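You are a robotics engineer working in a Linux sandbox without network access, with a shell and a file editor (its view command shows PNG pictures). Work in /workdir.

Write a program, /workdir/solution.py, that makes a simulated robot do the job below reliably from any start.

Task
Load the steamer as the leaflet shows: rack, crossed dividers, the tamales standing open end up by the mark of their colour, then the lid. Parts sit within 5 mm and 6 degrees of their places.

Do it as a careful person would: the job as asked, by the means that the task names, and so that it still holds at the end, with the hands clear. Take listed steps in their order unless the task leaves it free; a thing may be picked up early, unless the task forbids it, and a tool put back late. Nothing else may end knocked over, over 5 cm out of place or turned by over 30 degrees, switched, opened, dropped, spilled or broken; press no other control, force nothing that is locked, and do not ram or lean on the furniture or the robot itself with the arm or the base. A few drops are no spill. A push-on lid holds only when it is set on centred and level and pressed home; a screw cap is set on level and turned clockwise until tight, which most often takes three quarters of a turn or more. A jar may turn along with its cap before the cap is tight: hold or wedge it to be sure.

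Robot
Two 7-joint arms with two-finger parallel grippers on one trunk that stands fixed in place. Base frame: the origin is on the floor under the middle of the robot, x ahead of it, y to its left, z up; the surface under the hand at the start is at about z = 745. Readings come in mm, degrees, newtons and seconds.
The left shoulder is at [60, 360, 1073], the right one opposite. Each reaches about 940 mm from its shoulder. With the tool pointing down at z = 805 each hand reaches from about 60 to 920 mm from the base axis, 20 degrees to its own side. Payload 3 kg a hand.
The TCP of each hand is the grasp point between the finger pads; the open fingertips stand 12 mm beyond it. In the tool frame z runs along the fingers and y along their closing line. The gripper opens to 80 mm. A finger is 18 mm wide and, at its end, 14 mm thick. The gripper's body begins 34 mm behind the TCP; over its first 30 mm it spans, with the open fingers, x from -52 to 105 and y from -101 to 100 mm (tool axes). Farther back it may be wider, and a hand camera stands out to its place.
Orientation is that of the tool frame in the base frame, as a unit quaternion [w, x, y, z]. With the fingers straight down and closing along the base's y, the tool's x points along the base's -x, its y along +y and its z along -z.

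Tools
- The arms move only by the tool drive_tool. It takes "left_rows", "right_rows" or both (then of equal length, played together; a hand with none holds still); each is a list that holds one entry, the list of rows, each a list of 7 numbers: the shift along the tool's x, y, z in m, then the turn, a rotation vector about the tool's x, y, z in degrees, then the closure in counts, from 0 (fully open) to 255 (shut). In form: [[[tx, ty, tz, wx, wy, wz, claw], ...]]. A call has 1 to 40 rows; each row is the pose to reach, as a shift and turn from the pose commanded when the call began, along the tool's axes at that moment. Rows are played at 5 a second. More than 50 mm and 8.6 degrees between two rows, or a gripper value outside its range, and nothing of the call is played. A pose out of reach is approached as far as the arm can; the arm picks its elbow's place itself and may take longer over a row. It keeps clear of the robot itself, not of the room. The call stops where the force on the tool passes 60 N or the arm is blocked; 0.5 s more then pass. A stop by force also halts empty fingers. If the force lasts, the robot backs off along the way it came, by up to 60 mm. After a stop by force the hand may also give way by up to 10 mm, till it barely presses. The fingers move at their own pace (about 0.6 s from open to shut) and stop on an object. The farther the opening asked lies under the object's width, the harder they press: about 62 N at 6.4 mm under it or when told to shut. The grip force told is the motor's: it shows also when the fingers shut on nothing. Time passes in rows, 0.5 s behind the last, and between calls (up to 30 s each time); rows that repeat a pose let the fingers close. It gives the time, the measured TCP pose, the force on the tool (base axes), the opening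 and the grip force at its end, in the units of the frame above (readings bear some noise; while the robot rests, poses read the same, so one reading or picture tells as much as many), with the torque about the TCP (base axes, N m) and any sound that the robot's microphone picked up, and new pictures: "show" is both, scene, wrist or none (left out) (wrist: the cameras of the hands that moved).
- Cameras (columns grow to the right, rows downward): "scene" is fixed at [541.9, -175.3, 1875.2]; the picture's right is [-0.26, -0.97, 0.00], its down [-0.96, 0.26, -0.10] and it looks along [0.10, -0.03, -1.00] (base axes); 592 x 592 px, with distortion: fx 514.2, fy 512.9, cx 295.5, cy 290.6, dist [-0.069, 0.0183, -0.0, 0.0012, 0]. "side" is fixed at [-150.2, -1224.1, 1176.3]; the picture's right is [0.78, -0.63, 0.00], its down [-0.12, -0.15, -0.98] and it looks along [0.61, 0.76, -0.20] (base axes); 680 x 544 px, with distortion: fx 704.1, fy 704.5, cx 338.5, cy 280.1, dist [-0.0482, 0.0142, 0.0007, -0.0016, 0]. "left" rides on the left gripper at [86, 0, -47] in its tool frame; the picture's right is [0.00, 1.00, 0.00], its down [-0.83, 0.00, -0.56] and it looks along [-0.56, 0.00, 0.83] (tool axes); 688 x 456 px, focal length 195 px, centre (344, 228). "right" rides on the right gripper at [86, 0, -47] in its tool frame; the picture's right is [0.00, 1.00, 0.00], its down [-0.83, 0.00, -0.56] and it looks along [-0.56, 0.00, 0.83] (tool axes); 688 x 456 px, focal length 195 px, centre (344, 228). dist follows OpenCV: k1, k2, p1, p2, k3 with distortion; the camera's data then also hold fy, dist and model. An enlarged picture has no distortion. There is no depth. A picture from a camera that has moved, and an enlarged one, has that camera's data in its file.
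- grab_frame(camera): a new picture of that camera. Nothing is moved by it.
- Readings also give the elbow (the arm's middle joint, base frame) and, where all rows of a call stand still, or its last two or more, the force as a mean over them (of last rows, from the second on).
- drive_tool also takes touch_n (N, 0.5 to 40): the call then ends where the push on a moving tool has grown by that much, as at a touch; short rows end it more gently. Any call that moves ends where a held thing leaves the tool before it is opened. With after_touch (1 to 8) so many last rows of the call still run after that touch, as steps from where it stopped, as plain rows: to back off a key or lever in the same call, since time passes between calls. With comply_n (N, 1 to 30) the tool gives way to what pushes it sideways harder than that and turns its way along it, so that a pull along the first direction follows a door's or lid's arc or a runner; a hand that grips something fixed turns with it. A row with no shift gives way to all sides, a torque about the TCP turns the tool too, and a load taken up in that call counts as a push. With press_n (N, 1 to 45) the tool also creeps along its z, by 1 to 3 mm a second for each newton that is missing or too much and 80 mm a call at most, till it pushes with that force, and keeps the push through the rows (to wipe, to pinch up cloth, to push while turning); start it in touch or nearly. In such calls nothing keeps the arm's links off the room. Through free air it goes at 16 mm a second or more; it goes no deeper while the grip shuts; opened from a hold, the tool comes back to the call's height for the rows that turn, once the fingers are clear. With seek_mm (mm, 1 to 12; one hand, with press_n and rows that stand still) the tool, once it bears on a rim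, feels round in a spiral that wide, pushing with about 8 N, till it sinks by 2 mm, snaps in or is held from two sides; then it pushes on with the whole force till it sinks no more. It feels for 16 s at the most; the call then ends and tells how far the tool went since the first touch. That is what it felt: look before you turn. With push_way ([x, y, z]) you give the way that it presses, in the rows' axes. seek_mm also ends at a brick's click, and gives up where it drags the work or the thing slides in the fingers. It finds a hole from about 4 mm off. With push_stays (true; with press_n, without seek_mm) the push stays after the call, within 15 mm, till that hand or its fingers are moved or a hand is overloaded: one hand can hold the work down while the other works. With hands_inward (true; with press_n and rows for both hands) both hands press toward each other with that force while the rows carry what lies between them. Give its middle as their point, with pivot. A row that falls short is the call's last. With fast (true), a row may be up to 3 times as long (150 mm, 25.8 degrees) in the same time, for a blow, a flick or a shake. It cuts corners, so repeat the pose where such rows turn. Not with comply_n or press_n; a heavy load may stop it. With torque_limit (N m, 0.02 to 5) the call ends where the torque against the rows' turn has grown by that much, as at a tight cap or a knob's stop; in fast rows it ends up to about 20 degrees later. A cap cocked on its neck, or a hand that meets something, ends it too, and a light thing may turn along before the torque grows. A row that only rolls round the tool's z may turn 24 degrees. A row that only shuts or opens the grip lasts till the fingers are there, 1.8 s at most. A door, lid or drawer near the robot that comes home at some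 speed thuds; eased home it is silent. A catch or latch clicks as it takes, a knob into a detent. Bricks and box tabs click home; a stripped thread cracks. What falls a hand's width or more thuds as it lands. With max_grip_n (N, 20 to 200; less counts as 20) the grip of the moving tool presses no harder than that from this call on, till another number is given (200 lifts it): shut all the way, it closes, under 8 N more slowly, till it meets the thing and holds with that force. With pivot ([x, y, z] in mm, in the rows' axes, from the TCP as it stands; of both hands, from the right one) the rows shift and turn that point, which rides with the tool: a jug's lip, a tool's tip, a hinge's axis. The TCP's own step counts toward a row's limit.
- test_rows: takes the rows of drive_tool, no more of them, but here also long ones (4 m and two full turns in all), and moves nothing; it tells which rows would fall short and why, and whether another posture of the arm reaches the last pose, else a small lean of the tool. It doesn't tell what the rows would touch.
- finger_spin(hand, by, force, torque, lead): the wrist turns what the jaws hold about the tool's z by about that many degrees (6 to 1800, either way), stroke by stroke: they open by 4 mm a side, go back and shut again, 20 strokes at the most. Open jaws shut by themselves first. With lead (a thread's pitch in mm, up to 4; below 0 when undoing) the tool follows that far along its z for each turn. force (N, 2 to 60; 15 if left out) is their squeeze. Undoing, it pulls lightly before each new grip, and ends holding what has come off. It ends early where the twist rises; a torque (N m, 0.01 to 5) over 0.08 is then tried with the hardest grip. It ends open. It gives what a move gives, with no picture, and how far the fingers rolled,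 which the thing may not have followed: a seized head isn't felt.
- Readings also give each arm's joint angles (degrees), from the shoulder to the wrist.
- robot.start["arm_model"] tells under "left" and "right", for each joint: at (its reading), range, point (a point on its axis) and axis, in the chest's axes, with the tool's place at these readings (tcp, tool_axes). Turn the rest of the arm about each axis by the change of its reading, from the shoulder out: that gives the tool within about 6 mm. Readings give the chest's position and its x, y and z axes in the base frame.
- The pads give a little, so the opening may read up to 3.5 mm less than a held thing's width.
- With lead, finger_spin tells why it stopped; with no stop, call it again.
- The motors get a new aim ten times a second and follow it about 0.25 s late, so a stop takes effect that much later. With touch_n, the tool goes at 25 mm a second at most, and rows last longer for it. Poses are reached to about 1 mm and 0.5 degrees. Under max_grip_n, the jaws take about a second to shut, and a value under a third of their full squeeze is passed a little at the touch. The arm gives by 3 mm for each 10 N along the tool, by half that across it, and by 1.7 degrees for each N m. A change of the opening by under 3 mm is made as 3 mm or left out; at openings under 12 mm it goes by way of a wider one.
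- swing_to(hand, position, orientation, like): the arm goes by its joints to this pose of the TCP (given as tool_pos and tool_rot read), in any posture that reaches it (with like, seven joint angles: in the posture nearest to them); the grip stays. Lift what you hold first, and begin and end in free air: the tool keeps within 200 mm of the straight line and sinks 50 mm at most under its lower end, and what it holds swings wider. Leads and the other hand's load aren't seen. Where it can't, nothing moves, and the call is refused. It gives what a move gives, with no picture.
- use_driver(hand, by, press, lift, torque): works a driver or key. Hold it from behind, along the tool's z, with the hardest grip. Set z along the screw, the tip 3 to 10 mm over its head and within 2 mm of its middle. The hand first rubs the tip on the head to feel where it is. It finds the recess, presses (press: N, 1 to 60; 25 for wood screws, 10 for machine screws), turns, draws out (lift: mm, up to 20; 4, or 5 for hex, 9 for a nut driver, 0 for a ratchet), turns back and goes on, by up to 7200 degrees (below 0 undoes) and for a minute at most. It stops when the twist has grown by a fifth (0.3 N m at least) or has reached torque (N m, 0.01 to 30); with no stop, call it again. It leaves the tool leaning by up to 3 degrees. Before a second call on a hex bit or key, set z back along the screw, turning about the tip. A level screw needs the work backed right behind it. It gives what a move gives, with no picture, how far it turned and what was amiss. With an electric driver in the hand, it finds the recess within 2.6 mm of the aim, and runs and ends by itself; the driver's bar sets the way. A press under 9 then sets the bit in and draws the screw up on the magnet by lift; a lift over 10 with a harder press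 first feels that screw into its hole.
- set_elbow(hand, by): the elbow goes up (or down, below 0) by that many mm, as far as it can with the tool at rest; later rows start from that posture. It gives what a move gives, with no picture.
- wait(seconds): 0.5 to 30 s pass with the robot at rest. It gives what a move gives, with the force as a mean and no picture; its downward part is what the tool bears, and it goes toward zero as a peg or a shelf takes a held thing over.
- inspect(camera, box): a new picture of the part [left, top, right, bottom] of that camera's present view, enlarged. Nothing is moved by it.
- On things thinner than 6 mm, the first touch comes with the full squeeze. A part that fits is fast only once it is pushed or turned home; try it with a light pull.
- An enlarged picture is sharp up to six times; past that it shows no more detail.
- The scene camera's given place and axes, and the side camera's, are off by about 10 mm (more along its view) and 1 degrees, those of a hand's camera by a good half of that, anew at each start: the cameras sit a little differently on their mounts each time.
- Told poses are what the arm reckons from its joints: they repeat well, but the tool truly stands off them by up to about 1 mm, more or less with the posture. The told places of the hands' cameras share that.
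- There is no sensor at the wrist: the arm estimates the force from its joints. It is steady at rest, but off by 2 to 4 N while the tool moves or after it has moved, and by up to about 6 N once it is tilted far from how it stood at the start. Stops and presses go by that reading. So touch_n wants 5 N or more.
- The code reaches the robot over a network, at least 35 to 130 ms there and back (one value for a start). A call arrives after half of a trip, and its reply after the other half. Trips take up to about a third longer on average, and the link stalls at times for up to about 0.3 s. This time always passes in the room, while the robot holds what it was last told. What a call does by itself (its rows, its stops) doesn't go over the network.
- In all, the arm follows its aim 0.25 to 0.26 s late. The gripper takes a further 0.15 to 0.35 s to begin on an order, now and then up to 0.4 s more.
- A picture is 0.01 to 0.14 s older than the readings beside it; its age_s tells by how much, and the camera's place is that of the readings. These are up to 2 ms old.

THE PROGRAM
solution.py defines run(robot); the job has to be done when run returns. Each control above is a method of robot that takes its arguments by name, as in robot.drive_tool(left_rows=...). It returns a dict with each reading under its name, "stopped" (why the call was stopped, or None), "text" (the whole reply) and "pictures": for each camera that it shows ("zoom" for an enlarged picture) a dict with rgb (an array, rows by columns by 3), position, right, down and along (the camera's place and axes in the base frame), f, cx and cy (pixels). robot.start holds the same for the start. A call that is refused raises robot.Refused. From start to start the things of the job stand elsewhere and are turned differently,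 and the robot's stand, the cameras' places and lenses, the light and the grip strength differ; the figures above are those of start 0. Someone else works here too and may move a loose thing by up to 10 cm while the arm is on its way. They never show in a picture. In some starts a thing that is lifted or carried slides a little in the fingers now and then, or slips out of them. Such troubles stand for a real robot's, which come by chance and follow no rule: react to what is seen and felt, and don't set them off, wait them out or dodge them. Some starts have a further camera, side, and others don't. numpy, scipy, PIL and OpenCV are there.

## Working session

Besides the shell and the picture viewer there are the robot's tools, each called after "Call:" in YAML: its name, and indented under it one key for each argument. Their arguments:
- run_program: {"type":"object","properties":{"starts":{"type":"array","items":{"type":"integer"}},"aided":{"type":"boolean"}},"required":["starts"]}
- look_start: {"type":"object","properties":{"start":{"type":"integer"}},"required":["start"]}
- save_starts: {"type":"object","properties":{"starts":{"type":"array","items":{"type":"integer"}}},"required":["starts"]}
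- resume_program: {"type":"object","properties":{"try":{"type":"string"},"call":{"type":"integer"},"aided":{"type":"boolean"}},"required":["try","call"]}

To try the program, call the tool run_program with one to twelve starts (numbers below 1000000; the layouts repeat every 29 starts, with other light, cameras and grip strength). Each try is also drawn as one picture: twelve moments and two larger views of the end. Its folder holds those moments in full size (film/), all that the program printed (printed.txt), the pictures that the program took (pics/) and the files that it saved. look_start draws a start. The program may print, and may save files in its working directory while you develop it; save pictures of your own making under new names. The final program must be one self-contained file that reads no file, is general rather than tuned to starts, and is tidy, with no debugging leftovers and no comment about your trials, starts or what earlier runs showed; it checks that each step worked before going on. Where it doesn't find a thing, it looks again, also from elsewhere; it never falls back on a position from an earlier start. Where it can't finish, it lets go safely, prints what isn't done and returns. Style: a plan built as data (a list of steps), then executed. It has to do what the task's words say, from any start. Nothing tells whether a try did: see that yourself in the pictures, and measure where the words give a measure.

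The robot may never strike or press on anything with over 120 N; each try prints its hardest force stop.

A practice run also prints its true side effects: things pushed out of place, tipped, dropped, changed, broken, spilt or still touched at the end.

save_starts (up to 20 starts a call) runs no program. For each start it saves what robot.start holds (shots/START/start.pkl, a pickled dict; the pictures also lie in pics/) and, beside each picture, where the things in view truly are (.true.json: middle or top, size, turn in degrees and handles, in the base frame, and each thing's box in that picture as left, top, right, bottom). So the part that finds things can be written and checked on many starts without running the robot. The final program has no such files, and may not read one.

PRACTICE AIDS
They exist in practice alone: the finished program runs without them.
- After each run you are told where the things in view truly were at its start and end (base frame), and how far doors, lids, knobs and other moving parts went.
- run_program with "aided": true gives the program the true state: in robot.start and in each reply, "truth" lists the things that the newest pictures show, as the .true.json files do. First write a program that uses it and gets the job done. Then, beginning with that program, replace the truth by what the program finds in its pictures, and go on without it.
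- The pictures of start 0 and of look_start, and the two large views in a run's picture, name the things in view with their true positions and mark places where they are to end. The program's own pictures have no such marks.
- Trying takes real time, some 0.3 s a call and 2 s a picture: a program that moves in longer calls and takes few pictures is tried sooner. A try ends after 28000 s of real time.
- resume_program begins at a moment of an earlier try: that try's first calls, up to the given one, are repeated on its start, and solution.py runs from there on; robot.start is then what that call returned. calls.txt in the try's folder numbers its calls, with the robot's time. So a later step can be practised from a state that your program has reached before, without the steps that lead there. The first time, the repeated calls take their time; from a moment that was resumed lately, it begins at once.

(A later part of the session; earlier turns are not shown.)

```bash
cd /workdir && cat src/10_geometry.py src/15_edges.py src/20_things.py
```

```text
# ---------------------------------------------------------------------------
# Poses (4 x 4 matrices) and shapes, in mm and degrees
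# ---------------------------------------------------------------------------

UP = np.array([0.0, 0.0, 1.0])


def shift(x=0.0, y=0.0, z=0.0):
    pose = np.eye(4)
    pose[:3, 3] = x, y, z
    return pose


def turn(x=0.0, y=0.0, z=0.0):
    """The turn by a rotation vector."""
    pose = np.eye(4)
    pose[:3, :3] = cv2.Rodrigues(np.radians([x, y, z]))[0]
    return pose


def turn_of(pose):
    return Rotation.from_matrix(pose[:3, :3]).as_rotvec(degrees=True)


def place_of(poses):
    return poses[..., :3, 3]


def lean_of(poses):
    """The angle between a pose's z axis and the vertical."""
    return np.degrees(np.arccos(np.clip(poses[..., 2, 2], -1, 1)))


def heading(vector):
    return np.degrees(np.arctan2(vector[1], vector[0]))


def raised(poses, by):
    return shift(z=by) @ poses


def moved_to(pose, place):
    return shift(*(np.asarray(place) - place_of(pose))) @ pose


def gap(pose, other):
    return norm(place_of(pose) - place_of(other), axis=-1)


def apply(pose, points):
    return np.asarray(points) @ pose[:3, :3].T + pose[:3, 3]


def dot(vectors, others):
    return np.einsum("...i,...i", vectors, others)


def unit(vectors):
    return vectors / np.maximum(np.sqrt(dot(vectors, vectors)), 1e-9)[..., None]


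def wrapped(angle, middle=0.0):
    return (angle - middle + 180) % 360 - 180 + middle


def grid(*axes):
    """All combinations of the values given, one in a row."""
    return np.stack(np.meshgrid(*axes, indexing="ij"), -1).reshape(-1, len(axes)).astype(float)


def ring(radius, z, angles):
    """Points on level circles about the z axis."""
    angles = np.radians(angles)
    return np.stack(np.broadcast_arrays(radius * np.cos(angles), radius * np.sin(angles), z), -1)


def tool_pose(place, yaw, tilt=0.0):
    """Fingers down, then tilted about their closing line; above 0 the camera's side rises."""
    return shift(*place) @ turn(z=yaw) @ turn(y=180 + tilt)


def signed_distance(beyond):
    return norm(np.maximum(beyond, 0), axis=-1) + np.minimum(beyond.max(-1), 0)


def box(xs, ys, zs):
    """A solid, as the function that tells how far points are from it."""
    low, high = np.transpose([xs, ys, zs])
    return lambda points: signed_distance(np.maximum(low - points, points - high))


def cylinder(radius, zs, bore=-np.inf):
    def distance(points):
        flat = np.stack([np.hypot(points[:, 0], points[:, 1]), points[:, 2]], -1)
        return signed_distance(np.maximum((bore, zs[0]) - flat, flat - (radius, zs[1])))
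    return distance


# ---------------------------------------------------------------------------
# Edges, by which things are known in pictures. An edge is four vectors: a
# point, the way along it, the way inward, and how the inner side differs in
# shade (lightness, red against green, yellow against blue). One with no way
# along it is a spot on a surface, with the shade that this surface has.
# ---------------------------------------------------------------------------

def shades_of(rgb):
    red, green, blue = np.moveaxis(np.log(rgb + 15), -1, 0)
    return np.stack([1.3 * np.log(rgb.mean(axis=-1) + 30), 2 * (red - green), red + green - 2 * blue], -1)


UNLIKE, LIGHTER, DARKER = (0, 0, 0), (1, 0, 0), (-1, 0, 0)


def edges_of(points, along, inward, shade=UNLIKE):
    return np.stack(np.broadcast_arrays(points, along, inward, unit(np.array(shade))), -2).reshape(-1, 4, 3)


def stretch(start, end, count):
    """Points on a straight line, short of its ends, and its direction."""
    return np.linspace(start, end, count + 2)[1:-1], np.subtract(end, start)


def circle(radius, z, angles):
    """Points on a level circle and its directions there."""
    return ring(radius, z, angles), ring(1, 0, np.add(angles, 90))


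def border(corners, count, shade=UNLIKE):
    """The edges from corner to corner round the origin."""
    return np.concatenate([edges_of(*stretch(start, end, count), -np.add(start, end) * [1, 1, 0], shade)
                           for start, end in zip(corners, corners[1:])])


def disc(radius, z, count, shade=UNLIKE):
    angles = np.arange(count) * 360 / count
    return edges_of(*circle(radius, z, angles), -ring(1, 0, angles), shade)


def tube(points, along, radius, eye, shade=UNLIKE):
    """Both outlines of a round rod."""
    aside = unit(np.cross(along, eye - points)) * np.reshape(radius, (-1, 1)) * [[[1]], [[-1]]]
    return edges_of(points + aside, along, -aside, shade)


def spots(points, shade):
    return np.stack(np.broadcast_arrays(points, 0, 0, shade), -2).reshape(-1, 4, 3)


def facing(edges, eye, outward=1):
    """Those edges on an upright round wall that face the eye."""
    points = edges[:, 0]
    return edges[outward * dot(unit(points * [1, 1, 0]), unit(eye - points)) > 0.2]


# ---------------------------------------------------------------------------
# The things. Their proportions are given here; their scale is measured.
# A thing's frame has its origin in the middle of its foot, with z upward.
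# ---------------------------------------------------------------------------

FINGERTIP = 12.0
WORK_HEIGHT = 745.0

Grasp = namedtuple("Grasp", "hold width cost")  # hold: the tool's pose in the thing's frame
Seat = namedtuple("Seat", "x y z yaw")          # a place in the pot, turned about its axis


class Thing:
    height = radius = 0.0
    solids = ()
    spins = np.arange(0, 360, 10)  # turns about its axis that leave it the same
    stretches = (np.eye(3),)       # ways in which it may be out of round
    slip = (8, 0, 6, 0, 10, 0)     # by what shifts and turns of the tool it may give in the fingers
    sway = (8, 8, 4, 3, 3, 3)      # and by what it may come to rest off the place where it is let go
    roughness = 0.4                # how far its true edges stray from those given here
    least_likeness = 0.25          # in pictures: below this it is not there,
    sure_likeness = 0.35           # above this it is
    falls = (0.0,)                 # heights over its place at which it may be let go
    fall_cost = 0.0                # for each mm
    pace = 7                       # mm a row at which it is lowered
    feelers = ((0, 0, 0),)         # shifts and turns with which it is tried, where it sticks
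    tolerance = (5, 6)             # how far off its place it may sit, and by what angle

    def __init__(self, name, scale, pose=None):
        self.name, self.pose, self.scale = name, pose, scale
        self.in_pot = None         # its pose in the pot's frame, while it is there
        self.seated = False        # whether it has been seen in its place
        self.stretch = np.eye(3)

    def play(self):
        """By what shifts and turns it is sought round the pose at which it is expected."""
        return 10, 10, 0, 0, 0, 0

    def distance(self, points):
        own = apply(inv(self.pose), points) / self.scale
        return self.scale * np.min([solid(own) for solid in self.solids], axis=0)

    @property
    def extent(self):
        """No part of it is farther from its middle."""
        return self.scale * (self.radius + self.height / 2)

    @property
    def frame(self):
        """Its axes, at its middle."""
        return moved_to(self.pose, self.middle(self.pose))

    def middle(self, poses):
        return place_of(poses) + poses[..., :3, 2] * self.scale * self.height / 2

    def lowest(self, poses):
        """The height of its lowest point."""
        return poses[..., 2, 3] - self.scale * self.radius * np.sin(np.radians(lean_of(poses)))

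    def clashes(self, poses, others):
        """At which of the poses it would be where a thing that looks like it already is."""
        return np.zeros(len(poses), bool)

    def hull(self, margin=0.0):
        """Points round the thing's foot and top."""
        heights = [[-margin], [self.scale * self.height + margin]]
        rims = ring(self.scale * self.radius + margin, heights, range(0, 360, 30))
        return apply(self.pose, rims).reshape(-1, 3)

    def is_at(self, place):
        off = inv(place) @ self.pose
        angle = lean_of(off) if len(self.spins) > 2 else min(norm(turn_of(off @ turn(z=by))) for by in self.spins)
        return norm(self.middle(self.pose) - self.middle(place)) < self.tolerance[0] and angle < self.tolerance[1]

    def is_under(self, pose):
        return norm((place_of(pose) - place_of(self.pose))[:2]) < self.scale * self.radius

    def from_above(self, depth, tilt, x=0.0):
        """The hold whose pads cover the top of the thing to this depth."""
        pinch = tool_pose((x, 0, self.scale * self.height - depth / 2), 0, tilt)
        return pinch @ shift(z=depth / 2 * np.cos(np.radians(tilt)) - FINGERTIP)


class Hand(Thing):
    """The robot's own hand, in the tool's frame. Its edges are those of the black pads."""
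    radius = 170.0

    def __init__(self, pose, width):
        super().__init__("hand", 1.0, pose)
        self.half = width / 2
        self.solids = [box((-24, 24), (-103, 103), (-130, -34))]
        for side in (np.array([1, 1]), np.array([-1, -1])):
            self.solids += [box((-10, 10), sorted(side * np.add(ys, self.half)), zs)
                            for ys, zs in (((0, 15), (-8, 12)), ((3, 26), (-34, -8)))]

    def hull(self, margin=0.0):
        return apply(self.pose, grid((-1, 1), (-1, 1), (-1, 1)) * np.add((9, self.half + 14, 12), margin))

    def edges(self, eye):
        front, back, root, tip, x = self.half + 1, self.half + 9.3, -7.2, 7.75, 9.0
        pad = np.concatenate([
            edges_of(*stretch((x, back, root), (x, back, tip - 1), 12), (0, -1, 0), DARKER),
            edges_of(*stretch((x, back - 0.6, root), (-x, back - 0.6, root), 12), (0, -1, 0), DARKER),
            edges_of(*stretch((x, front, tip), (x, back - 1, tip), 8), (0, 0, -1), DARKER),
            edges_of(*stretch((-x, front, root), (-x, back - 1, root), 8), (1, 0, 0), DARKER)])
        return np.concatenate([pad, pad * [1, -1, 1]])


class Pot(Thing):
    """Its handles lie along x."""
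    height, radius = 150.0, 85.5
    solids = (cylinder(85.5, (0, 150), bore=82),
              box((82, 118), (-29, 29), (0, 116)), box((-118, -82), (-29, 29), (0, 116)))
    marks = {"green": -45, "red": 45, "pink": 135, "yellow": 225}
    mark_shades = {"green": (0, -1, 0.5), "red": (0, 1, 0.3), "pink": (0.2, 1, -0.2), "yellow": (0.2, 0.2, 1)}
    sway = (10, 10, 0, 0, 0, 6)
    shelf = 29.5                   # the height of the rack's plate in it
    seats = {"rack": Seat(0, 0, 3.5, 0), "lower divider": Seat(0, 0, shelf, 90),
             "upper divider": Seat(0, 0, shelf, 0), "lid": Seat(0, 0, 143, 0)}

    def play(self):
        return 10, 10, 0, 0, 0, 6

    def edges(self, eye):
        rim = tube(*circle(84.55, 150.25, range(0, 360, 8)), 2.33, eye, LIGHTER)
        rim[norm(rim[:, 0, :2], axis=1) > 84.55, 3] = UNLIKE
        parts = [rim]
        for colour, middle in self.marks.items():
            ends, span = middle + np.array([-20.1, 20.1]), middle + np.linspace(-14, 14, 5)
            for radius, foot, outward in ((81.9, 131, -1), (85.5, 125.2, 1)):
                sides = ring(radius, np.linspace(foot + 2, 142, 5)[:, None], ends)
                mark = [edges_of(sides, UP, ring(1, 0, ends + [90, -90]), self.mark_shades[colour]),
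                        edges_of(*circle(radius, foot, span), UP, self.mark_shades[colour])]
                parts.append(facing(np.concatenate(mark), eye, outward))
        return np.concatenate(parts)

    def place(self, seat):
        x, y, z, yaw = seat
        return self.pose @ turn(z=yaw) @ shift(*self.scale * np.array([x, y, z]))


class Rack(Thing):
    height, radius = 52.0, 75.0
    solids = (cylinder(75, (0, 26)), cylinder(7.5, (0, 52)))
    sway, tolerance = (8, 8, 4, 3, 3, 0), (11, 4)  # it is centred afterwards
    falls, fall_cost = np.arange(54, 92, 1.5), 1.0  # the hand is wider than the pot

    def edges(self, eye):
        return np.concatenate([disc(75.15, 27.5, 48), tube(*stretch(30 * UP, 52 * UP, 6), 7.3, eye, DARKER)])

    def grasps(self, pose):
        return [Grasp(self.from_above(9, tilt), 14 * self.scale, 0) for tilt in range(0, 42, 3)]


class Divider(Thing):
    """It stands along x."""
    height, radius = 93.0, 81.0
    solids = (box((-81, 81), (-1.2, 1.2), (0, 93)),)
    spins, slip, sway = (0, 180), (20, 0, 16, 0, 10, 0), (0, 8, 4, 3, 3, 3)
    least_likeness, sure_likeness = 0.15, 0.27
    falls, fall_cost = (1.0, 3.0, 5.0, 8.0, 12.0, 16.0, 22.0), 0.2
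    pace, feelers = 3, ((0, 0, 0), (0, 1, 0), (0, -1, 0), (0, 0, 0.8), (0, 0, -0.8), (1.2, 0, 0), (-1.2, 0, 0))

    def play(self):
        return 6, 4, 0, 3, 0, 2

    def edges(self, eye):
        lines = [((81, 0, 93), (8, 0, 93), 9), ((81, 0, 0), (81, 0, 93), 9)]
        half = np.concatenate([stretch(*line)[0] for line in lines])
        along = np.repeat([stretch(*line)[1] for line in lines], 9, axis=0)
        return np.concatenate([tube(half * [side, 1, 1], along, 1.1, eye) for side in (-1, 1)]
                              + [edges_of(*stretch((-81, 0, 0), (81, 0, 0), 16), UP)])

    def grasps(self, pose):
        return [Grasp(self.from_above(13, tilt, x), 2.0, abs(x) / 12)
                for tilt in sorted(range(-20, 35, 5), key=abs) for x in (-13, 13, -26, 26, -40, 40, -54, 54)]


class Lid(Thing):
    height, radius = 42.0, 88.0
    solids = (cylinder(88, (0, 14)), cylinder(55, (0, 24)), cylinder(16, (0, 42)))
    sway, falls = (8, 8, 4, 3, 3, 0), (-1.0,)

    def edges(self, eye):
        return np.concatenate([disc(88.2, 11.1, 36), disc(77.6, 11.7, 24),
                               facing(disc(15.25, 42.6, 30, DARKER), eye * [1, 1, 0], -1)])

    def grasps(self, pose):
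        return [Grasp(self.from_above(13, tilt), 30 * self.scale, 0) for tilt in range(0, 36, 4)]


class Tamal(Thing):
    height, radius = 103.0, 16.5
    solids = (cylinder(16.5, (0, 78)), cylinder(14, (0, 91)), cylinder(12.5, (0, 103)))
    shades = {"green": (0, -0.28, 0.84), "red": (0, 1.05, 1.03), "pink": (0, 0.69, 0.47), "yellow": (0, 0.29, 1.21)}
    fillings = {"green": (0, -0.42, 0.77), "red": (0, 1.25, 0.95), "pink": (0, 0.83, 0.4), "yellow": (0, 0.33, 1.3)}
    stretches = [(turn(z=angle) @ np.diag([1.11, 0.92, 1, 1]) @ turn(z=-angle))[:3, :3]
                 for angle in range(0, 180, 30)]
    sway, tolerance = (8, 8, 8, 3, 3, 0), (8, 8)
    roughness, least_likeness, sure_likeness = 0.9, 0.17, 0.27
    falls, fall_cost = (2.0, 3.5, 5.0, 7.0, 9.5, 12.0, 14.0, 17.0, 21.0), 0.5

    def __init__(self, colour, scale):
        super().__init__(colour + " tamal", scale)
        self.colour = colour

    @property
    def fallen(self):
        return self.in_pot is None and lean_of(self.pose) > 12

    @property
    def frame(self):
        return super().frame if self.in_pot is None else self.pose

    def play(self):
        if self.in_pot is not None:
            return 0, 0, 0, 20, 20, 0
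        return super().play() if lean_of(self.pose) < 4 else (6, 6, 6, 14, 14, 0)

    def clashes(self, poses, others):
        necks = place_of(poses) + poses[:, :3, 2] * 80 * self.scale
        free = [other.distance(necks) for other in others if isinstance(other, Tamal) and other is not self]
        return np.min(free, axis=0, initial=np.inf) < np.full(len(poses), 4)

    def edges(self, eye):
        eye = eye @ inv(self.stretch)
        shade, front = self.shades[self.colour], heading(eye)
        if self.in_pot is not None:  # only its filling shows
            filling = np.concatenate([disc(9.5, 94, 16, LIGHTER),
                                      spots(ring(4, 94, range(0, 360, 30)), self.fillings[self.colour])])
            filling[:, :3] = filling[:, :3] @ self.stretch
            return filling if unit(eye)[2] > 0.85 else filling[:0]
        heights, radii = np.array([(16, 15.6), (26, 16.3), (36, 16.3), (56, 16.3), (63, 16.4),
                                   (70, 16.2), (77, 15.8), (84, 15.0)]).T
        flanks = tube(np.outer(heights, UP), UP, radii, eye)
        string = tube(*circle(16, 48.5, front + np.linspace(-65, 65, 6)), 1.2, eye, (1, 0, -0.3))
        near = front + np.linspace(-60, 60, 5)
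        far = near + 180
        mouth = edges_of(*circle(11.5, 97, near), ring(1, 1, far), DARKER)
        parts = [flanks, string, mouth, spots(ring(16, [[30], [58], [68]], near[1:4]), shade)]
        if unit(eye - 97 * UP)[2] > 0.5:  # the filling shows
            parts += [edges_of(*circle(7.5, 93.5, far), ring(1, 0, near), LIGHTER), spots(ring(3, 94, far[::2]), shade)]
        if self.fallen:  # its foot shows
            parts.append(edges_of(*circle(12.5, 1, near if eye[2] > 0 else far), 50 * UP - ring(12, 0, near)))
        edges = np.concatenate(parts)
        edges[:, :3] = edges[:, :3] @ self.stretch
        return edges

    def grasps(self, pose):
        if self.in_pot is not None or lean_of(pose) < 12:
            return [Grasp(self.from_above(10, tilt), 26 * self.scale, 0)
                    for tilt in sorted(range(-25, 40, 5), key=abs)]
        return [Grasp(tool_pose((0, 0, z * self.scale), 0, side * tilt) @ shift(z=-3),
                      32 * self.scale, 0) for z, tilt, side in grid((46, 58), range(40, 130, 8), (-1, 1))]


class Table(Thing):
    """The table with the furniture round it. Its frame lies over it, as high as the board."""
    radius = 450.0
    top = ((-273, 400), (-435, 435), (-800, -10))
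    solids = (box((-276, 600), (459, 1200), (-800, 1200)),    # fridge
              box((-90, 600), (-1200, -436), (-800, 175)),    # counter
              box((108, 400), (170, 440), (-10, 140)),        # tub
              box((140, 400), (-260, 260), (-10, 100)),       # leaflet
              box((190, 400), (-260, 260), (-10, 400)),
              box((105, 400), (-433, -180), (-10, 60)))       # cloth

    def hull(self, margin=0.0):
        return apply(self.pose, grid((-280, 110), (-450, 450), (0, margin)))

    def edges(self, eye):
        (front, _), (right, left), (_, z) = self.top
        corners = [(0, right, z), (front, right, z), (front, 0, z), (front, left, z), (100, left, z)]
        return border(corners, 15, (0, 1, 1))


class Bench(Thing):
    """The board with all that stands on it. Its frame lies between the dividers' stands, x ahead."""
    radius = 400.0
    board = ((-220.8, 88.5), (-366.5, 364), (-9.5, 0))
    cups = grid((-197, -130), (-311, -244, -177, 177, 244, 311), (0,))
    slots = {"lower divider": 132.7, "upper divider": -132.7}
    stands = grid((-55, 55), list(slots.values()), (0,))

    def __init__(self, table, scale):
        super().__init__("board", scale, table.pose)
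        self.table, self.things = table, []

    def hull(self, margin=0.0):
        return self.table.hull(margin)

    def edges(self, eye):
        return border(grid(*self.board[:2], [0])[[0, 1, 3, 2, 0]], 24)

    def named(self, name):
        return [thing for thing in self.things if thing.name == name]

    @property
    def pot(self):
        return self.named("pot")[0]

    def note(self, thing):
        """Take in a thing's new pose: what is in the pot goes with the pot."""
        if thing.in_pot is not None:
            thing.in_pot = inv(self.pot.pose) @ thing.pose
        for other in self.things:
            if other.in_pot is not None:
                other.pose = self.pot.pose @ other.in_pot

    def let_fall(self, thing):
        """Expect a thing that has left the fingers right under where it was."""
        pot, level = self.pot, self.ground(place_of(thing.pose))[2]
        if pot.is_under(thing.pose):
            level = self.level(Pot.seats[thing.name].z if thing.name in Pot.seats else Pot.shelf)
        thing.pose = raised(thing.pose, level - thing.lowest(thing.pose))
        thing.in_pot = inv(pot.pose) @ thing.pose if pot.is_under(thing.pose) else None

    def at(self, x, y, z=0.0):
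        return self.pose @ shift(*self.scale * np.array([x, y, z]))

    def level(self, height):
        return self.pose[2, 3] + self.scale * height

    def ground(self, places):
        """The points on the board or the table right under these places."""
        own = apply(inv(self.pose), places) * [1, 1, 0]
        own[..., 2] = np.where(box(*self.board)(own / self.scale) > 0, Table.top[2][1], 0)
        return apply(self.pose, own)

    def distance(self, points, near, without=(), flat=True):
        """How far points are from all solids (flat: board and table too); exact up to `near`."""
        own = apply(inv(self.pose), points)
        found = self.table.distance(points)
        if flat:
            found = np.minimum(found, box(*Table.top)(apply(inv(self.table.pose), points)))
        low = own[:, 2] < 35 + near
        on_board = own[low] / self.scale
        cup, stand = cylinder(23, (0, 22)), box((-12, 12), (-10, 10), (0, 32))
        fixtures = [cup(on_board - at) for at in self.cups]
        fixtures += [stand(on_board - at) for at in self.stands]
        fixtures += [box(*self.board)(on_board)] if flat else []
        found[low] = np.minimum(found[low], self.scale * np.min(fixtures, axis=0))
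        for thing in self.things:
            if thing not in without:
                close = norm(points - thing.middle(thing.pose), axis=-1) < thing.extent + near
                found[close] = np.minimum(found[close], thing.distance(points[close]))
        return found
```

```bash
cd /workdir && cat src/30_planner.py src/50_view.py
```

```text
# ---------------------------------------------------------------------------
# Choosing arms, grasps and ways. "Room" is a distance from an obstacle or a
# joint's limit, in units of the least that is safe: 1 or more will do.
# ---------------------------------------------------------------------------

SHOULDERS = {"left": np.array([60.0, 360.0, 1073.0]), "right": np.array([60.0, -360.0, 1073.0])}
MIRROR = {"left": -1, "right": 1}  # the way in which an arm's joints count
UPPER_ARM, FOREARM, FOREARM_KINK, WRIST_OFFSET, HAND_LENGTH = 326.6, 392.8, 12.1, 88.0, 207.0
ROLL_MIDDLE, ROLL_RANGE = -45.0, 164.0
AMPLE_ROOM = 5.0
APPROACH_PLAY, RELEASE_PLAY = 14.0, 4.0  # how much wider than the thing the fingers open
PROD_PLAY = 5.0  # how far from the rack's post a divider is lowered to prod it

Posture = namedtuple("Posture", "room roll balls")
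Move = namedtuple("Move", "cost side grasp pick")


def hand_balls(opening):
    """Balls that cover the hand: x, y, z in the tool's frame, radius and safe distance."""
    def balls(xs, ys, z, radius=0, safe=3):
        return grid(xs, ys, [z], [radius], [safe])

    parts = []
    for z, thickness, count in ((12, 14.5, 6), (3, 14.5, 2), (-6, 14.5, 2), (-12, 18.3, 2),
                                (-18, 22, 2), (-24, 26, 2)):
        across = opening / 2 + np.linspace(0, thickness, count)
        parts.append(balls(np.linspace(-9, 9, count + 1), np.r_[across, -across], z, safe=1.3))
    for z, half, count in ((-34, 19, 27), (-45, 24, 27), (-70, 29, 9), (-100, 31, 3)):
        parts.append(balls((-half, half), np.linspace(-103, 103, count), z))
    parts += [balls([0], np.linspace(-103, 103, 11), -34), balls((-9, 9), (-103, 103), -34),
              balls((-40, -46, -52), np.linspace(-20, 20, 6), -47), balls([-52], (-20, 0, 20), -84),
              balls([93], [0], -65.5, 20, 4), balls((45, 65), [0], -80, 16, 4),
              balls([0], [0], -130, 48, 6), balls([0], [0], -185, 50, 6),
              balls([0], [0], -240, 52, 6)]
    return np.concatenate(parts)


def posture(side, tools):
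    """How the arm stands, elbow up, at each of the tool's poses."""
    shoulder, along = SHOULDERS[side], tools[:, :3, 2]
    back = place_of(tools) - HAND_LENGTH * along
    forearm = unit(unit(back - shoulder) - 0.3 * UP)
    for _ in range(4):
        out = unit(forearm - along * dot(forearm, along)[:, None])
        wrist = back - WRIST_OFFSET * out
        span, line = norm(wrist - shoulder, axis=-1), unit(wrist - shoulder)
        over = unit(UP - line * line[:, 2:])
        cosine = (FOREARM ** 2 + span ** 2 - UPPER_ARM ** 2) / (2 * FOREARM * span)
        dip = np.arccos(np.clip(cosine, -1, 1))[:, None] + np.radians(FOREARM_KINK)
        forearm = line * np.cos(dip) - over * np.sin(dip)
    hinge, x_axis = np.cross(out, along), tools[:, :3, 0]
    twist = np.degrees(np.arccos(np.clip(dot(hinge, np.cross(over, line)), -1, 1)))
    bend = np.degrees(np.arccos(np.clip(dot(forearm, along), -1, 1)))
    roll = wrapped(heading([-dot(out, x_axis), MIRROR[side] * dot(hinge, x_axis)]), ROLL_MIDDLE)
    room = np.min([(UPPER_ARM + FOREARM - span) / 8, (span - 230) / 20, (120 - twist) / 15,
                   (bend - 9) / 4, (ROLL_RANGE - abs(roll - ROLL_MIDDLE)) / 7], axis=0)
    bulge = MIRROR[side] * hinge
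    links = ((wrist, 56), (wrist + 80 * bulge, 50), (wrist + 70 * bulge - 100 * forearm, 42),
             (wrist - 200 * forearm, 62), (wrist - 300 * forearm, 66))
    balls = np.stack([np.c_[at, np.tile([radius, 10], (len(at), 1))] for at, radius in links], 1)
    return Posture(room, roll, balls)


def room_at(bench, side, tools, opening, without=()):
    """The room of arm and hand at each of the tool's poses."""
    room, _, arm = posture(side, tools)
    hand = hand_balls(opening)
    reached = np.flatnonzero(room > 0.5)
    for first in range(0, len(reached), 200):
        some = reached[first:first + 200]
        balls = np.concatenate([np.tile(hand, (len(some), 1, 1)), arm[some]], axis=1)
        balls[:, :len(hand), :3] = (hand[:, :3] @ tools[some, :3, :3].transpose(0, 2, 1)
                                    + place_of(tools[some])[:, None])
        points, radius, safe = np.split(balls.reshape(-1, 5), [3, 4], axis=1)
        free = bench.distance(points, (radius + AMPLE_ROOM * safe)[:, 0], without)[:, None] - radius
        room[some] = np.minimum(room[some], (free / safe).reshape(len(some), -1).min(axis=1))
    return np.minimum(room, AMPLE_ROOM)


def best_holds(bench, side, thing, poses, hold, opening, clear_level, least_room=1.0):
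    """For each pose of the thing: the cost and the tool's pose of the best way to hold it so.

    The arm also has to reach the height at which all of the thing is over clear_level.
    """
    spins = np.array([turn(z=angle) for angle in thing.spins])
    tools = (poses[:, None] @ spins @ hold).reshape(-1, 4, 4)
    lifted = tools.copy()
    lifted[:, 2, 3] += np.repeat(np.maximum(clear_level - thing.lowest(poses), 0), len(spins))
    handy = (abs(tools[:, 2, 1]) < 0.3) & (lean_of(tools) > 120)
    room = np.where(handy, posture(side, lifted).room, 0)
    fit = room >= least_room
    room[fit] = np.minimum(room[fit], room_at(bench, side, tools[fit], opening, [thing]))
    costs = ((180 - lean_of(tools)) / 30) ** 2 + 20 * tools[:, 2, 1] ** 2
    costs = np.where(room >= least_room, costs + 6 / np.maximum(room, least_room) ** 2, np.inf)
    best = costs.reshape(len(poses), -1).argmin(axis=1) + len(spins) * np.arange(len(poses))
    return costs[best], tools[best]


def best_release(bench, side, thing, targets, grasp, least_room=1.0):
    """The cost and the tool's pose of the best way to set a held thing down."""
    options = [(cost + thing.fall_cost * fall, raised(pose, fall)) for pose, cost, falls in targets for fall in falls]
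    extra, released = map(np.array, zip(*options))
    costs, tools = best_holds(bench, side, thing, released, grasp.hold,
                              grasp.width + RELEASE_PLAY, bench.level(Pot.height + 10), least_room)
    best = np.argmin(costs + extra)
    return costs[best] + extra[best], tools[best]


def best_moves(bench, thing, poses, *stops):
    """For each pose of the thing, the best move from there to one of the targets of each stop."""
    moves = [Move(np.inf, None, None, None)] * len(poses)
    for side in SHOULDERS if all(stops) and len(poses) else ():
        for grasp in thing.grasps(poses[0]):
            costs, picks = best_holds(bench, side, thing, np.array(poses), grasp.hold,
                                      grasp.width + APPROACH_PLAY, bench.level(Tamal.height + 10))
            if any(costs + grasp.cost < [move.cost for move in moves]):
                onward = sum(best_release(bench, side, thing, targets, grasp)[0] for targets in stops)
                moves = [Move(cost, side, grasp, pick) if cost < move.cost else move
                         for move, cost, pick in zip(moves, costs + grasp.cost + onward, picks)]
    return moves


def free_spots(bench, tamal, lying):
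    """Poses in which a tamal may be set down on the bare board."""
    spots = [bench.at(x, y) for x, y in grid(range(-195, 30, 27), range(-300, 301, 20))]
    length = tamal.scale * tamal.height
    if lying:
        flat = shift(z=tamal.scale * tamal.radius) @ turn(y=90) @ shift(z=-length / 2)
        spots = [spot @ turn(z=yaw) @ flat for spot in spots[::3] for yaw in range(0, 360, 20)]
    axes = np.array([apply(spot, np.outer(np.linspace(0, length, 6), UP)) for spot in spots])
    axes[..., 2] = bench.level(24)
    free = bench.distance(axes.reshape(-1, 3), 60, [tamal], flat=False).reshape(len(spots), -1)
    return [spot for spot, least in zip(spots, free.min(axis=1)) if least > 30]


def stages(bench, thing, place):
    """Lists of targets: the thing's place, then spots from which a new grasp reaches the list before."""
    targets = [(place, 0.0, thing.falls)]
    yield targets
    for lying in (False, True) if isinstance(thing, Tamal) else ():
        spots = free_spots(bench, thing, lying)
        onward = best_moves(bench, thing, spots, targets)
        targets = [(spot, then.cost, (1.0, 2.5)) for spot, then in zip(spots, onward) if then.cost < np.inf]
        yield targets


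def next_move(bench, things, place):
    """Which of the things gets to the place with the fewest grasps, and by what first move."""
    for lists in zip(*(stages(bench, thing, place) for thing in things)):
        moves = [best_moves(bench, thing, [thing.pose], targets)[0] for thing, targets in zip(things, lists)]
        best = np.argmin([move.cost for move in moves])
        if moves[best].cost < np.inf:
            return things[best], moves[best]
    raise Setback("no grasp brings the %s to its place" % things[0].name)


def next_release(bench, arm, choices):
    """The pose to which to lower a held thing: over the first list of targets that is within reach."""
    for targets in filter(None, choices):
        cost, tool = best_release(bench, arm.side, arm.held, targets, arm.grasp, 0.55)
        if cost < np.inf:
            return tool @ inv(arm.grasp.hold)
    raise Setback("the %s cannot be set down" % arm.held.name)


def prodding_targets(bench):
    """Targets in which a divider's corner stands in the pot, just outside the rack's post."""
    rack, = bench.named("rack")
    outward = heading(place_of(rack.pose) - place_of(bench.pot.pose))
    targets = []
    for skew, flip in grid((0, -20, 20, -40, 40), (0, 180)):
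        corner = turn(z=outward + skew - 90) @ shift(0, 8.2 * rack.scale + PROD_PLAY, 33 * rack.scale) @ turn(z=flip)
        for slant, aside in ((62, 11), (70, 23)):
            slanted = shift(aside) @ turn(y=-slant) @ shift(Divider.radius * rack.scale)
            targets.append((shift(*place_of(rack.pose)) @ corner @ slanted, abs(skew) / 10, (0.0,)))
    return targets


def loading_spot(bench):
    """Where the pot is within reach and lets the hand get at the dividers beside it."""
    pot, start = bench.pot, bench.pot.pose
    options = []
    for x, y in grid((-135, -150, -165), (-30, -15, 0, 15, 30)):
        goal = place_of(bench.at(x, y))
        way = np.linspace(place_of(start), goal, 6)[1:] + [0, 0, 60]
        if bench.distance(way, 130, [pot], flat=False).min() > 98 * pot.scale:
            pot.pose = moved_to(start, goal)
            cost = sum(best_moves(bench, part, [part.pose], [(pot.place(pot.seats[name]), 0.0, part.falls)])[0].cost
                       for name in bench.slots for part in bench.named(name) if part.in_pot is None)
            options.append((cost + (-135 - x) / 12 + (y / 20) ** 2, pot.pose))
    pot.pose = start
    return min(options, key=lambda option: option[0], default=(np.inf, start))[1]


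def best_slide(bench, goal):
    """The arm, and its pose on the pot's rim, that draws or pushes the pot straight to a goal."""
    pot = bench.pot
    way = place_of(goal) - place_of(pot.pose)
    rim = shift(83.75 * pot.scale) @ turn(z=90)
    tools = np.array([shift(*place_of(pot.pose)) @ turn(z=heading(way) + behind) @ rim
                      @ turn(z=flip) @ pot.from_above(18, tilt)
                      for behind, tilt, flip in grid((0, 180), (0, 15), (0, 180))])
    options = []
    for side in SHOULDERS:
        room = np.min([room_at(bench, side, by @ tools, 24, [pot])
                       for by in (shift(), shift(*way), shift(z=60))], axis=0)
        options += [(min(free, 3) - index / 8, side, tool)
                    for index, (free, tool) in enumerate(zip(room, tools)) if free >= 1]
    if not options:
        raise Setback("no hand gets at the pot's rim")
    return max(options, key=lambda option: option[0])[1:]


def between(side, start, goal, shares):
    """The tool's poses on a straight way, turning the way round that the wrist allows."""
    ends = []
    for pose, roll in zip((start, goal), posture(side, np.array([start, goal])).roll):
        swing = unit(np.cross(-UP, pose[:3, 2])) * (180 - lean_of(pose))
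        yaw = heading(-(turn(*-swing) @ pose)[:3, 0])
        yaw = wrapped(yaw, heading(place_of(pose) - SHOULDERS[side]) - MIRROR[side] * roll)
        ends.append(np.r_[place_of(pose), swing, yaw])
    mixed = ends[0] + np.outer(shares, ends[1] - ends[0])
    return np.array([shift(*m[:3]) @ turn(*m[3:6]) @ tool_pose((0, 0, 0), m[6]) for m in mixed])


def way_up(side, pose, level):
    """Poses that lead straight up to a level, but last toward the shoulder if reach ends."""
    top = raised(pose, max(level - pose[2, 3], 0))
    inward = unit((SHOULDERS[side] - place_of(top)) * [1, 1, 0])
    tops = np.array([shift(*inward * by) @ top for by in range(0, 61, 6)])
    first = np.argmax(posture(side, tops).room >= 0.9)
    if first == 0:
        return [top]
    return [raised(pose, max(level - 65 - pose[2, 3], 0)), tops[first]]


def way_across(bench, side, start, goal, opening, without):
    """Poses that lead from start to goal, drawn toward the open front where room is short."""
    front = place_of(bench.at(-290, 170 if side == "left" else -100, 300))
    ways = []
    for share in (0, 0.15, 0.3, 0.5, 0.75, 1):
        corners = [start] + [shift(*share * (front - place_of(pose))) @ pose
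                             for pose in (start, goal) if share] + [goal]
        poses = np.concatenate([between(side, a, b, np.linspace(0, 1, 20))
                                for a, b in zip(corners, corners[1:])])
        room = room_at(bench, side, poses, opening, without)
        if room.min() >= min(room[0], room[-1], 2.5) - 0.2:
            return corners[1:]
        ways.append((room.min(), corners[1:]))
    least, way = max(ways, key=lambda option: option[0])
    if least < min(0.5, room[0] - 1.5):
        raise Setback("the arm has no free way")
    return way


# ---------------------------------------------------------------------------
# Pictures, and how the things' edges are fitted to them
# ---------------------------------------------------------------------------

class View:
    """A picture in shades, with the pose of its camera and the hands that may hide things."""

    def __init__(self, camera, picture, hands=()):
        self.camera, self.hands = camera, hands
        self.told = shift(*picture["position"])
        axes = np.transpose([picture["right"], picture["down"], picture["along"]])
        self.told[:3, :3] = Rotation.from_matrix(axes).as_matrix()
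        self.focal = np.array([picture["f"], picture.get("fy", picture["f"])])
        self.centre = np.array([picture["cx"], picture["cy"]]) - 0.5
        self.shades = shades_of(np.asarray(picture["rgb"], np.float32))
        self.size = np.array(self.shades.shape[1::-1])
        self.slopes = {}

    @property
    def pose(self):
        return self.told @ self.camera.pose

    @pose.setter
    def pose(self, pose):
        self.told = pose @ inv(self.camera.pose)

    def project(self, points, pose=None):
        own = apply(inv(self.pose if pose is None else pose), points)
        return own[..., :2] / np.maximum(own[..., 2:], 5) * self.focal + self.centre

    def sample(self, image, pixels):
        """The image's values at the pixels, interpolated; zero outside it."""
        count = pixels[..., 0].size
        rows = np.resize(pixels.astype(np.float32), (count // 1024 + 1, 1024, 2))
        values = cv2.remap(image, rows, None, cv2.INTER_LINEAR)
        return values.reshape(-1, 3)[:count].reshape(*pixels.shape[:-1], 3)

    def visible_edges(self, thing, others=()):
        """The thing's edges that lie in the picture and that nothing hides."""
        eye = place_of(self.pose)
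        edges = thing.edges(apply(inv(thing.pose), eye) / thing.scale)
        points = apply(thing.pose, thing.scale * edges[:, 0])
        shown = np.all(abs(self.project(points) - self.size / 2) < self.size / 2 - 3, axis=1)
        ways, lengths = unit(eye - points), norm(eye - points, axis=1) - 30
        for other in [*others, *self.hands]:
            toward = other.middle(other.pose) - points
            close = np.flatnonzero(shown & (norm(np.cross(toward, ways), axis=1) < other.extent))
            if len(close) and other is not thing:
                depths = dot(toward, ways)[close, None] + np.arange(-other.extent, other.extent, 3)
                rays = points[close, None] + ways[close, None] * np.clip(depths, 4, lengths[close, None])[..., None]
                shown[close] = other.distance(rays.reshape(-1, 3)).reshape(len(close), -1).min(axis=1) > 0.5
        return edges[shown]

    def trace(self, edges, poses, scale):
        """Where edges lie in the picture at each pose, and their inward directions there."""
        own = inv(self.pose) @ poses
        points, along, inward = (edges[:, part] @ own[..., :3, :3].swapaxes(-1, -2) for part in range(3))
        points = scale * points + own[..., None, :3, 3]
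        flat = points[..., :2] / np.maximum(points[..., 2:], 5)
        along, inward = (way[..., :2] - flat * way[..., 2:] for way in (along, inward))
        normals = unit(along)[..., ::-1] * [1, -1]
        return flat * self.focal + self.centre, normals * np.sign(dot(normals, inward))[..., None]

    def steps(self, pixels, normals, shades, blur):
        """How strong, and how clear (-1 to 1), the expected steps in shade are at the pixels."""
        blur = 2 ** (max(round(2 * np.log2(blur)), 0) / 2)
        if blur not in self.slopes:
            smooth = cv2.GaussianBlur(self.shades, (0, 0), blur)
            self.slopes[blur] = smooth, np.gradient(smooth * np.float32(2.5 * blur), axis=(1, 0))
        smooth, slopes = self.slopes[blur]
        right, down = (self.sample(slope, pixels) for slope in slopes)
        normals = normals.astype(np.float32)
        across = right * normals[..., :1] + down * normals[..., 1:]
        along = right * normals[..., 1:] - down * normals[..., :1]
        size, stray = np.sqrt(dot(across, across)), np.sqrt(dot(along, along))
        strength = np.where(shades.any(axis=-1), dot(across, shades), size - stray)
        clear = strength / (size + stray + 0.15)
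        spot = ~normals.reshape(-1, len(shades), 2).any(axis=(0, 2))
        if spot.any():
            off = (self.sample(smooth, pixels[..., spot, :]) - self.camera.cast - shades[spot]) * (0, 2.5, 2)
            clear[..., spot] = np.maximum(1 - dot(off, off), 0) - 0.3
        return strength, clear

    def pixels_per_mm(self, thing):
        depths = apply(inv(self.pose), thing.hull())[:, 2]
        return self.focal[0] / max(np.percentile(depths, 30), 60)


class Camera:
    def __init__(self, robot, name, arms):
        self.robot, self.name, self.arms = robot, name, arms
        self.pose = np.eye(4)  # where it truly is, seen from where it is said to be
        self.cast = np.zeros(3)  # the shade in which it shows grey things
        self.whole = View(self, robot.start["pictures"][name])
        self.mount = inv(self.carrier()) @ self.whole.told

    def carrier(self):
        return self.arms[self.name].pose if self.name in self.arms else np.eye(4)

    def look_at(self, points):
        """A picture, enlarged as far as it still holds the points."""
        size = self.whole.size
        pixels = np.clip(self.whole.project(points, self.carrier() @ self.mount @ self.pose), 0, size)
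        half = np.clip(np.max(np.ptp(pixels, axis=0) / size), 1 / 6, 0.98) * size / 2
        middle = np.clip((pixels.min(axis=0) + pixels.max(axis=0)) / 2, half, size - half)
        corners = np.r_[middle - half, middle + half].astype(int).tolist()
        picture = self.robot.inspect(camera=self.name, box=corners)["pictures"]["zoom"]
        return View(self, picture, [Hand(arm.pose, arm.width) for arm in self.arms.values()])

    def look(self, *things, margin=15):
        return self.look_at(np.concatenate([thing.hull(margin) for thing in things]))


def nudges(offsets):
    """The poses for rows of three shifts and three turns."""
    poses = np.tile(np.eye(4), (len(offsets), 1, 1))
    poses[:, :3, :3] = Rotation.from_rotvec(offsets[:, 3:], degrees=True).as_matrix()
    poses[:, :3, 3] = offsets[:, :3]
    return poses


def likeness(thing, sights, poses, blur):
    """How clearly the thing's edges show at each pose, -1 to 1, with a blur in mm."""
    total = np.zeros(len(poses))
    for _, view, edges in sights:
        if isinstance(thing, Tamal):  # its edges were drawn for the side that faces the camera
            eye = view.pose[:, 3]
            spins = heading((inv(poses) @ eye).T) - heading(inv(thing.pose) @ eye)
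            poses = poses @ nudges(np.outer(spins, (0, 0, 0, 0, 0, 1)))
        for first in range(0, len(poses), 1000) if len(edges) else ():
            traced = view.trace(edges, poses[first:first + 1000], thing.scale)
            _, clear = view.steps(*traced, edges[:, 3], max(blur, thing.roughness) * view.pixels_per_mm(thing))
            total[first:first + 1000] += clear.sum(axis=1)
    return total / (sum(len(edges) for _, _, edges in sights) + 5)


def search(thing, views, frame, reach, step, others=()):
    """The likeness and pose of the best match within reach (three shifts and turns of a frame)."""
    sights = [(thing, view, view.visible_edges(thing, others)) for view in views]
    steps = step * np.repeat([1, np.degrees(1.5 / thing.extent)], 3)
    offsets = steps * grid(*(np.arange(-count, count + 1) for count in np.round(reach / steps)))
    around = grid(*((-1, 0, 1) if free else (0,) for free in reach))
    for finer in (1, 2, 4):
        poses = frame @ nudges(offsets) @ inv(frame) @ thing.pose
        scores = likeness(thing, sights, poses, 0.6 * step / finer) - thing.clashes(poses, others)
        best = np.argsort(0.015 * norm(offsets / np.maximum(reach, 1), axis=1) - scores)[:12]
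        offsets = (offsets[best, None] + around * steps / finer / 2).reshape(-1, 6)
    return scores[best[0]], poses[best[0]]


def snap(thing, view, edges, within):
    """The pixels at which edges truly show, near where they should; their normals and weights."""
    pixels, normals = view.trace(edges, thing.pose, thing.scale)
    within = max(max(within, 2.5 * thing.roughness) * view.pixels_per_mm(thing), 2)
    offsets = np.linspace(-within, within, 21)
    strength, clear = view.steps(pixels + offsets[:, None, None] * normals, normals, edges[:, 3], within / 4)
    before, here, after = strength[:-2], strength[1:-1], strength[2:]
    peaks = (here > before) & (here >= after)
    merit = peaks * np.maximum(clear[1:-1] - 0.25, 0) * (1 - 0.5 * (offsets[1:-1, None] / within) ** 2)
    best = np.argmax(merit * np.sqrt(abs(here)), axis=0), np.arange(len(edges))
    crest = np.maximum(strength - 0.7 * here[best], 0) * (abs(np.arange(-1, 20)[:, None] - best[0]) < 7)
    found = offsets @ crest / np.maximum(crest.sum(axis=0), 1e-9)
    return pixels + found[:, None] * normals, normals * merit[best][:, None] / (within / 8)


class Freedom:
    """How far the pose of a thing, camera or view may be off: three shifts and turns of a frame."""

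    def __init__(self, owner, spread, frame=None):
        self.owner, self.spread, self.expected = owner, spread, owner.pose
        self.frame = owner.pose if frame is None else frame

    def offset(self):
        nudge = inv(self.frame) @ self.owner.pose @ inv(self.expected) @ self.frame
        return np.r_[place_of(nudge), turn_of(nudge)]

    def move(self, nudge):
        self.owner.pose = self.frame @ nudge @ inv(self.frame) @ self.expected


def fit(sights, freedoms, scaled=(), passes=(3.0, 1.5, 1.0)):
    """Adjust poses, and the common scale of some things, until edges lie where they show."""
    scale = scaled[0].scale if scaled else 1
    spreads = np.r_[np.ravel([freedom.spread for freedom in freedoms]), 0.03 * bool(scaled)]
    loose = spreads > 0
    values = np.r_[np.ravel([freedom.offset() for freedom in freedoms]), 0][loose] / spreads[loose]

    def misses(values, found):
        offsets = spreads.copy()
        offsets[loose] *= values
        for freedom, nudge in zip(freedoms, nudges(offsets[:-1].reshape(-1, 6))):
            freedom.move(nudge)
        for thing in scaled:
            thing.scale = scale + offsets[-1]
        off = np.concatenate([dot(view.project(apply(thing.pose, thing.scale * edges[:, 0])) - pixels, weights)
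                              for (thing, view, edges), (pixels, weights) in zip(sights, found)])
        return np.r_[np.sign(off) * np.sqrt(np.log1p(off ** 2)) / 2, values]

    for within in passes if sights else ():
        found = [snap(*sight, within) for sight in sights]
        values += least_squares(lambda step: misses(values + step, found), 0 * values, max_nfev=20, ftol=1e-4).x
        misses(values, found)
```

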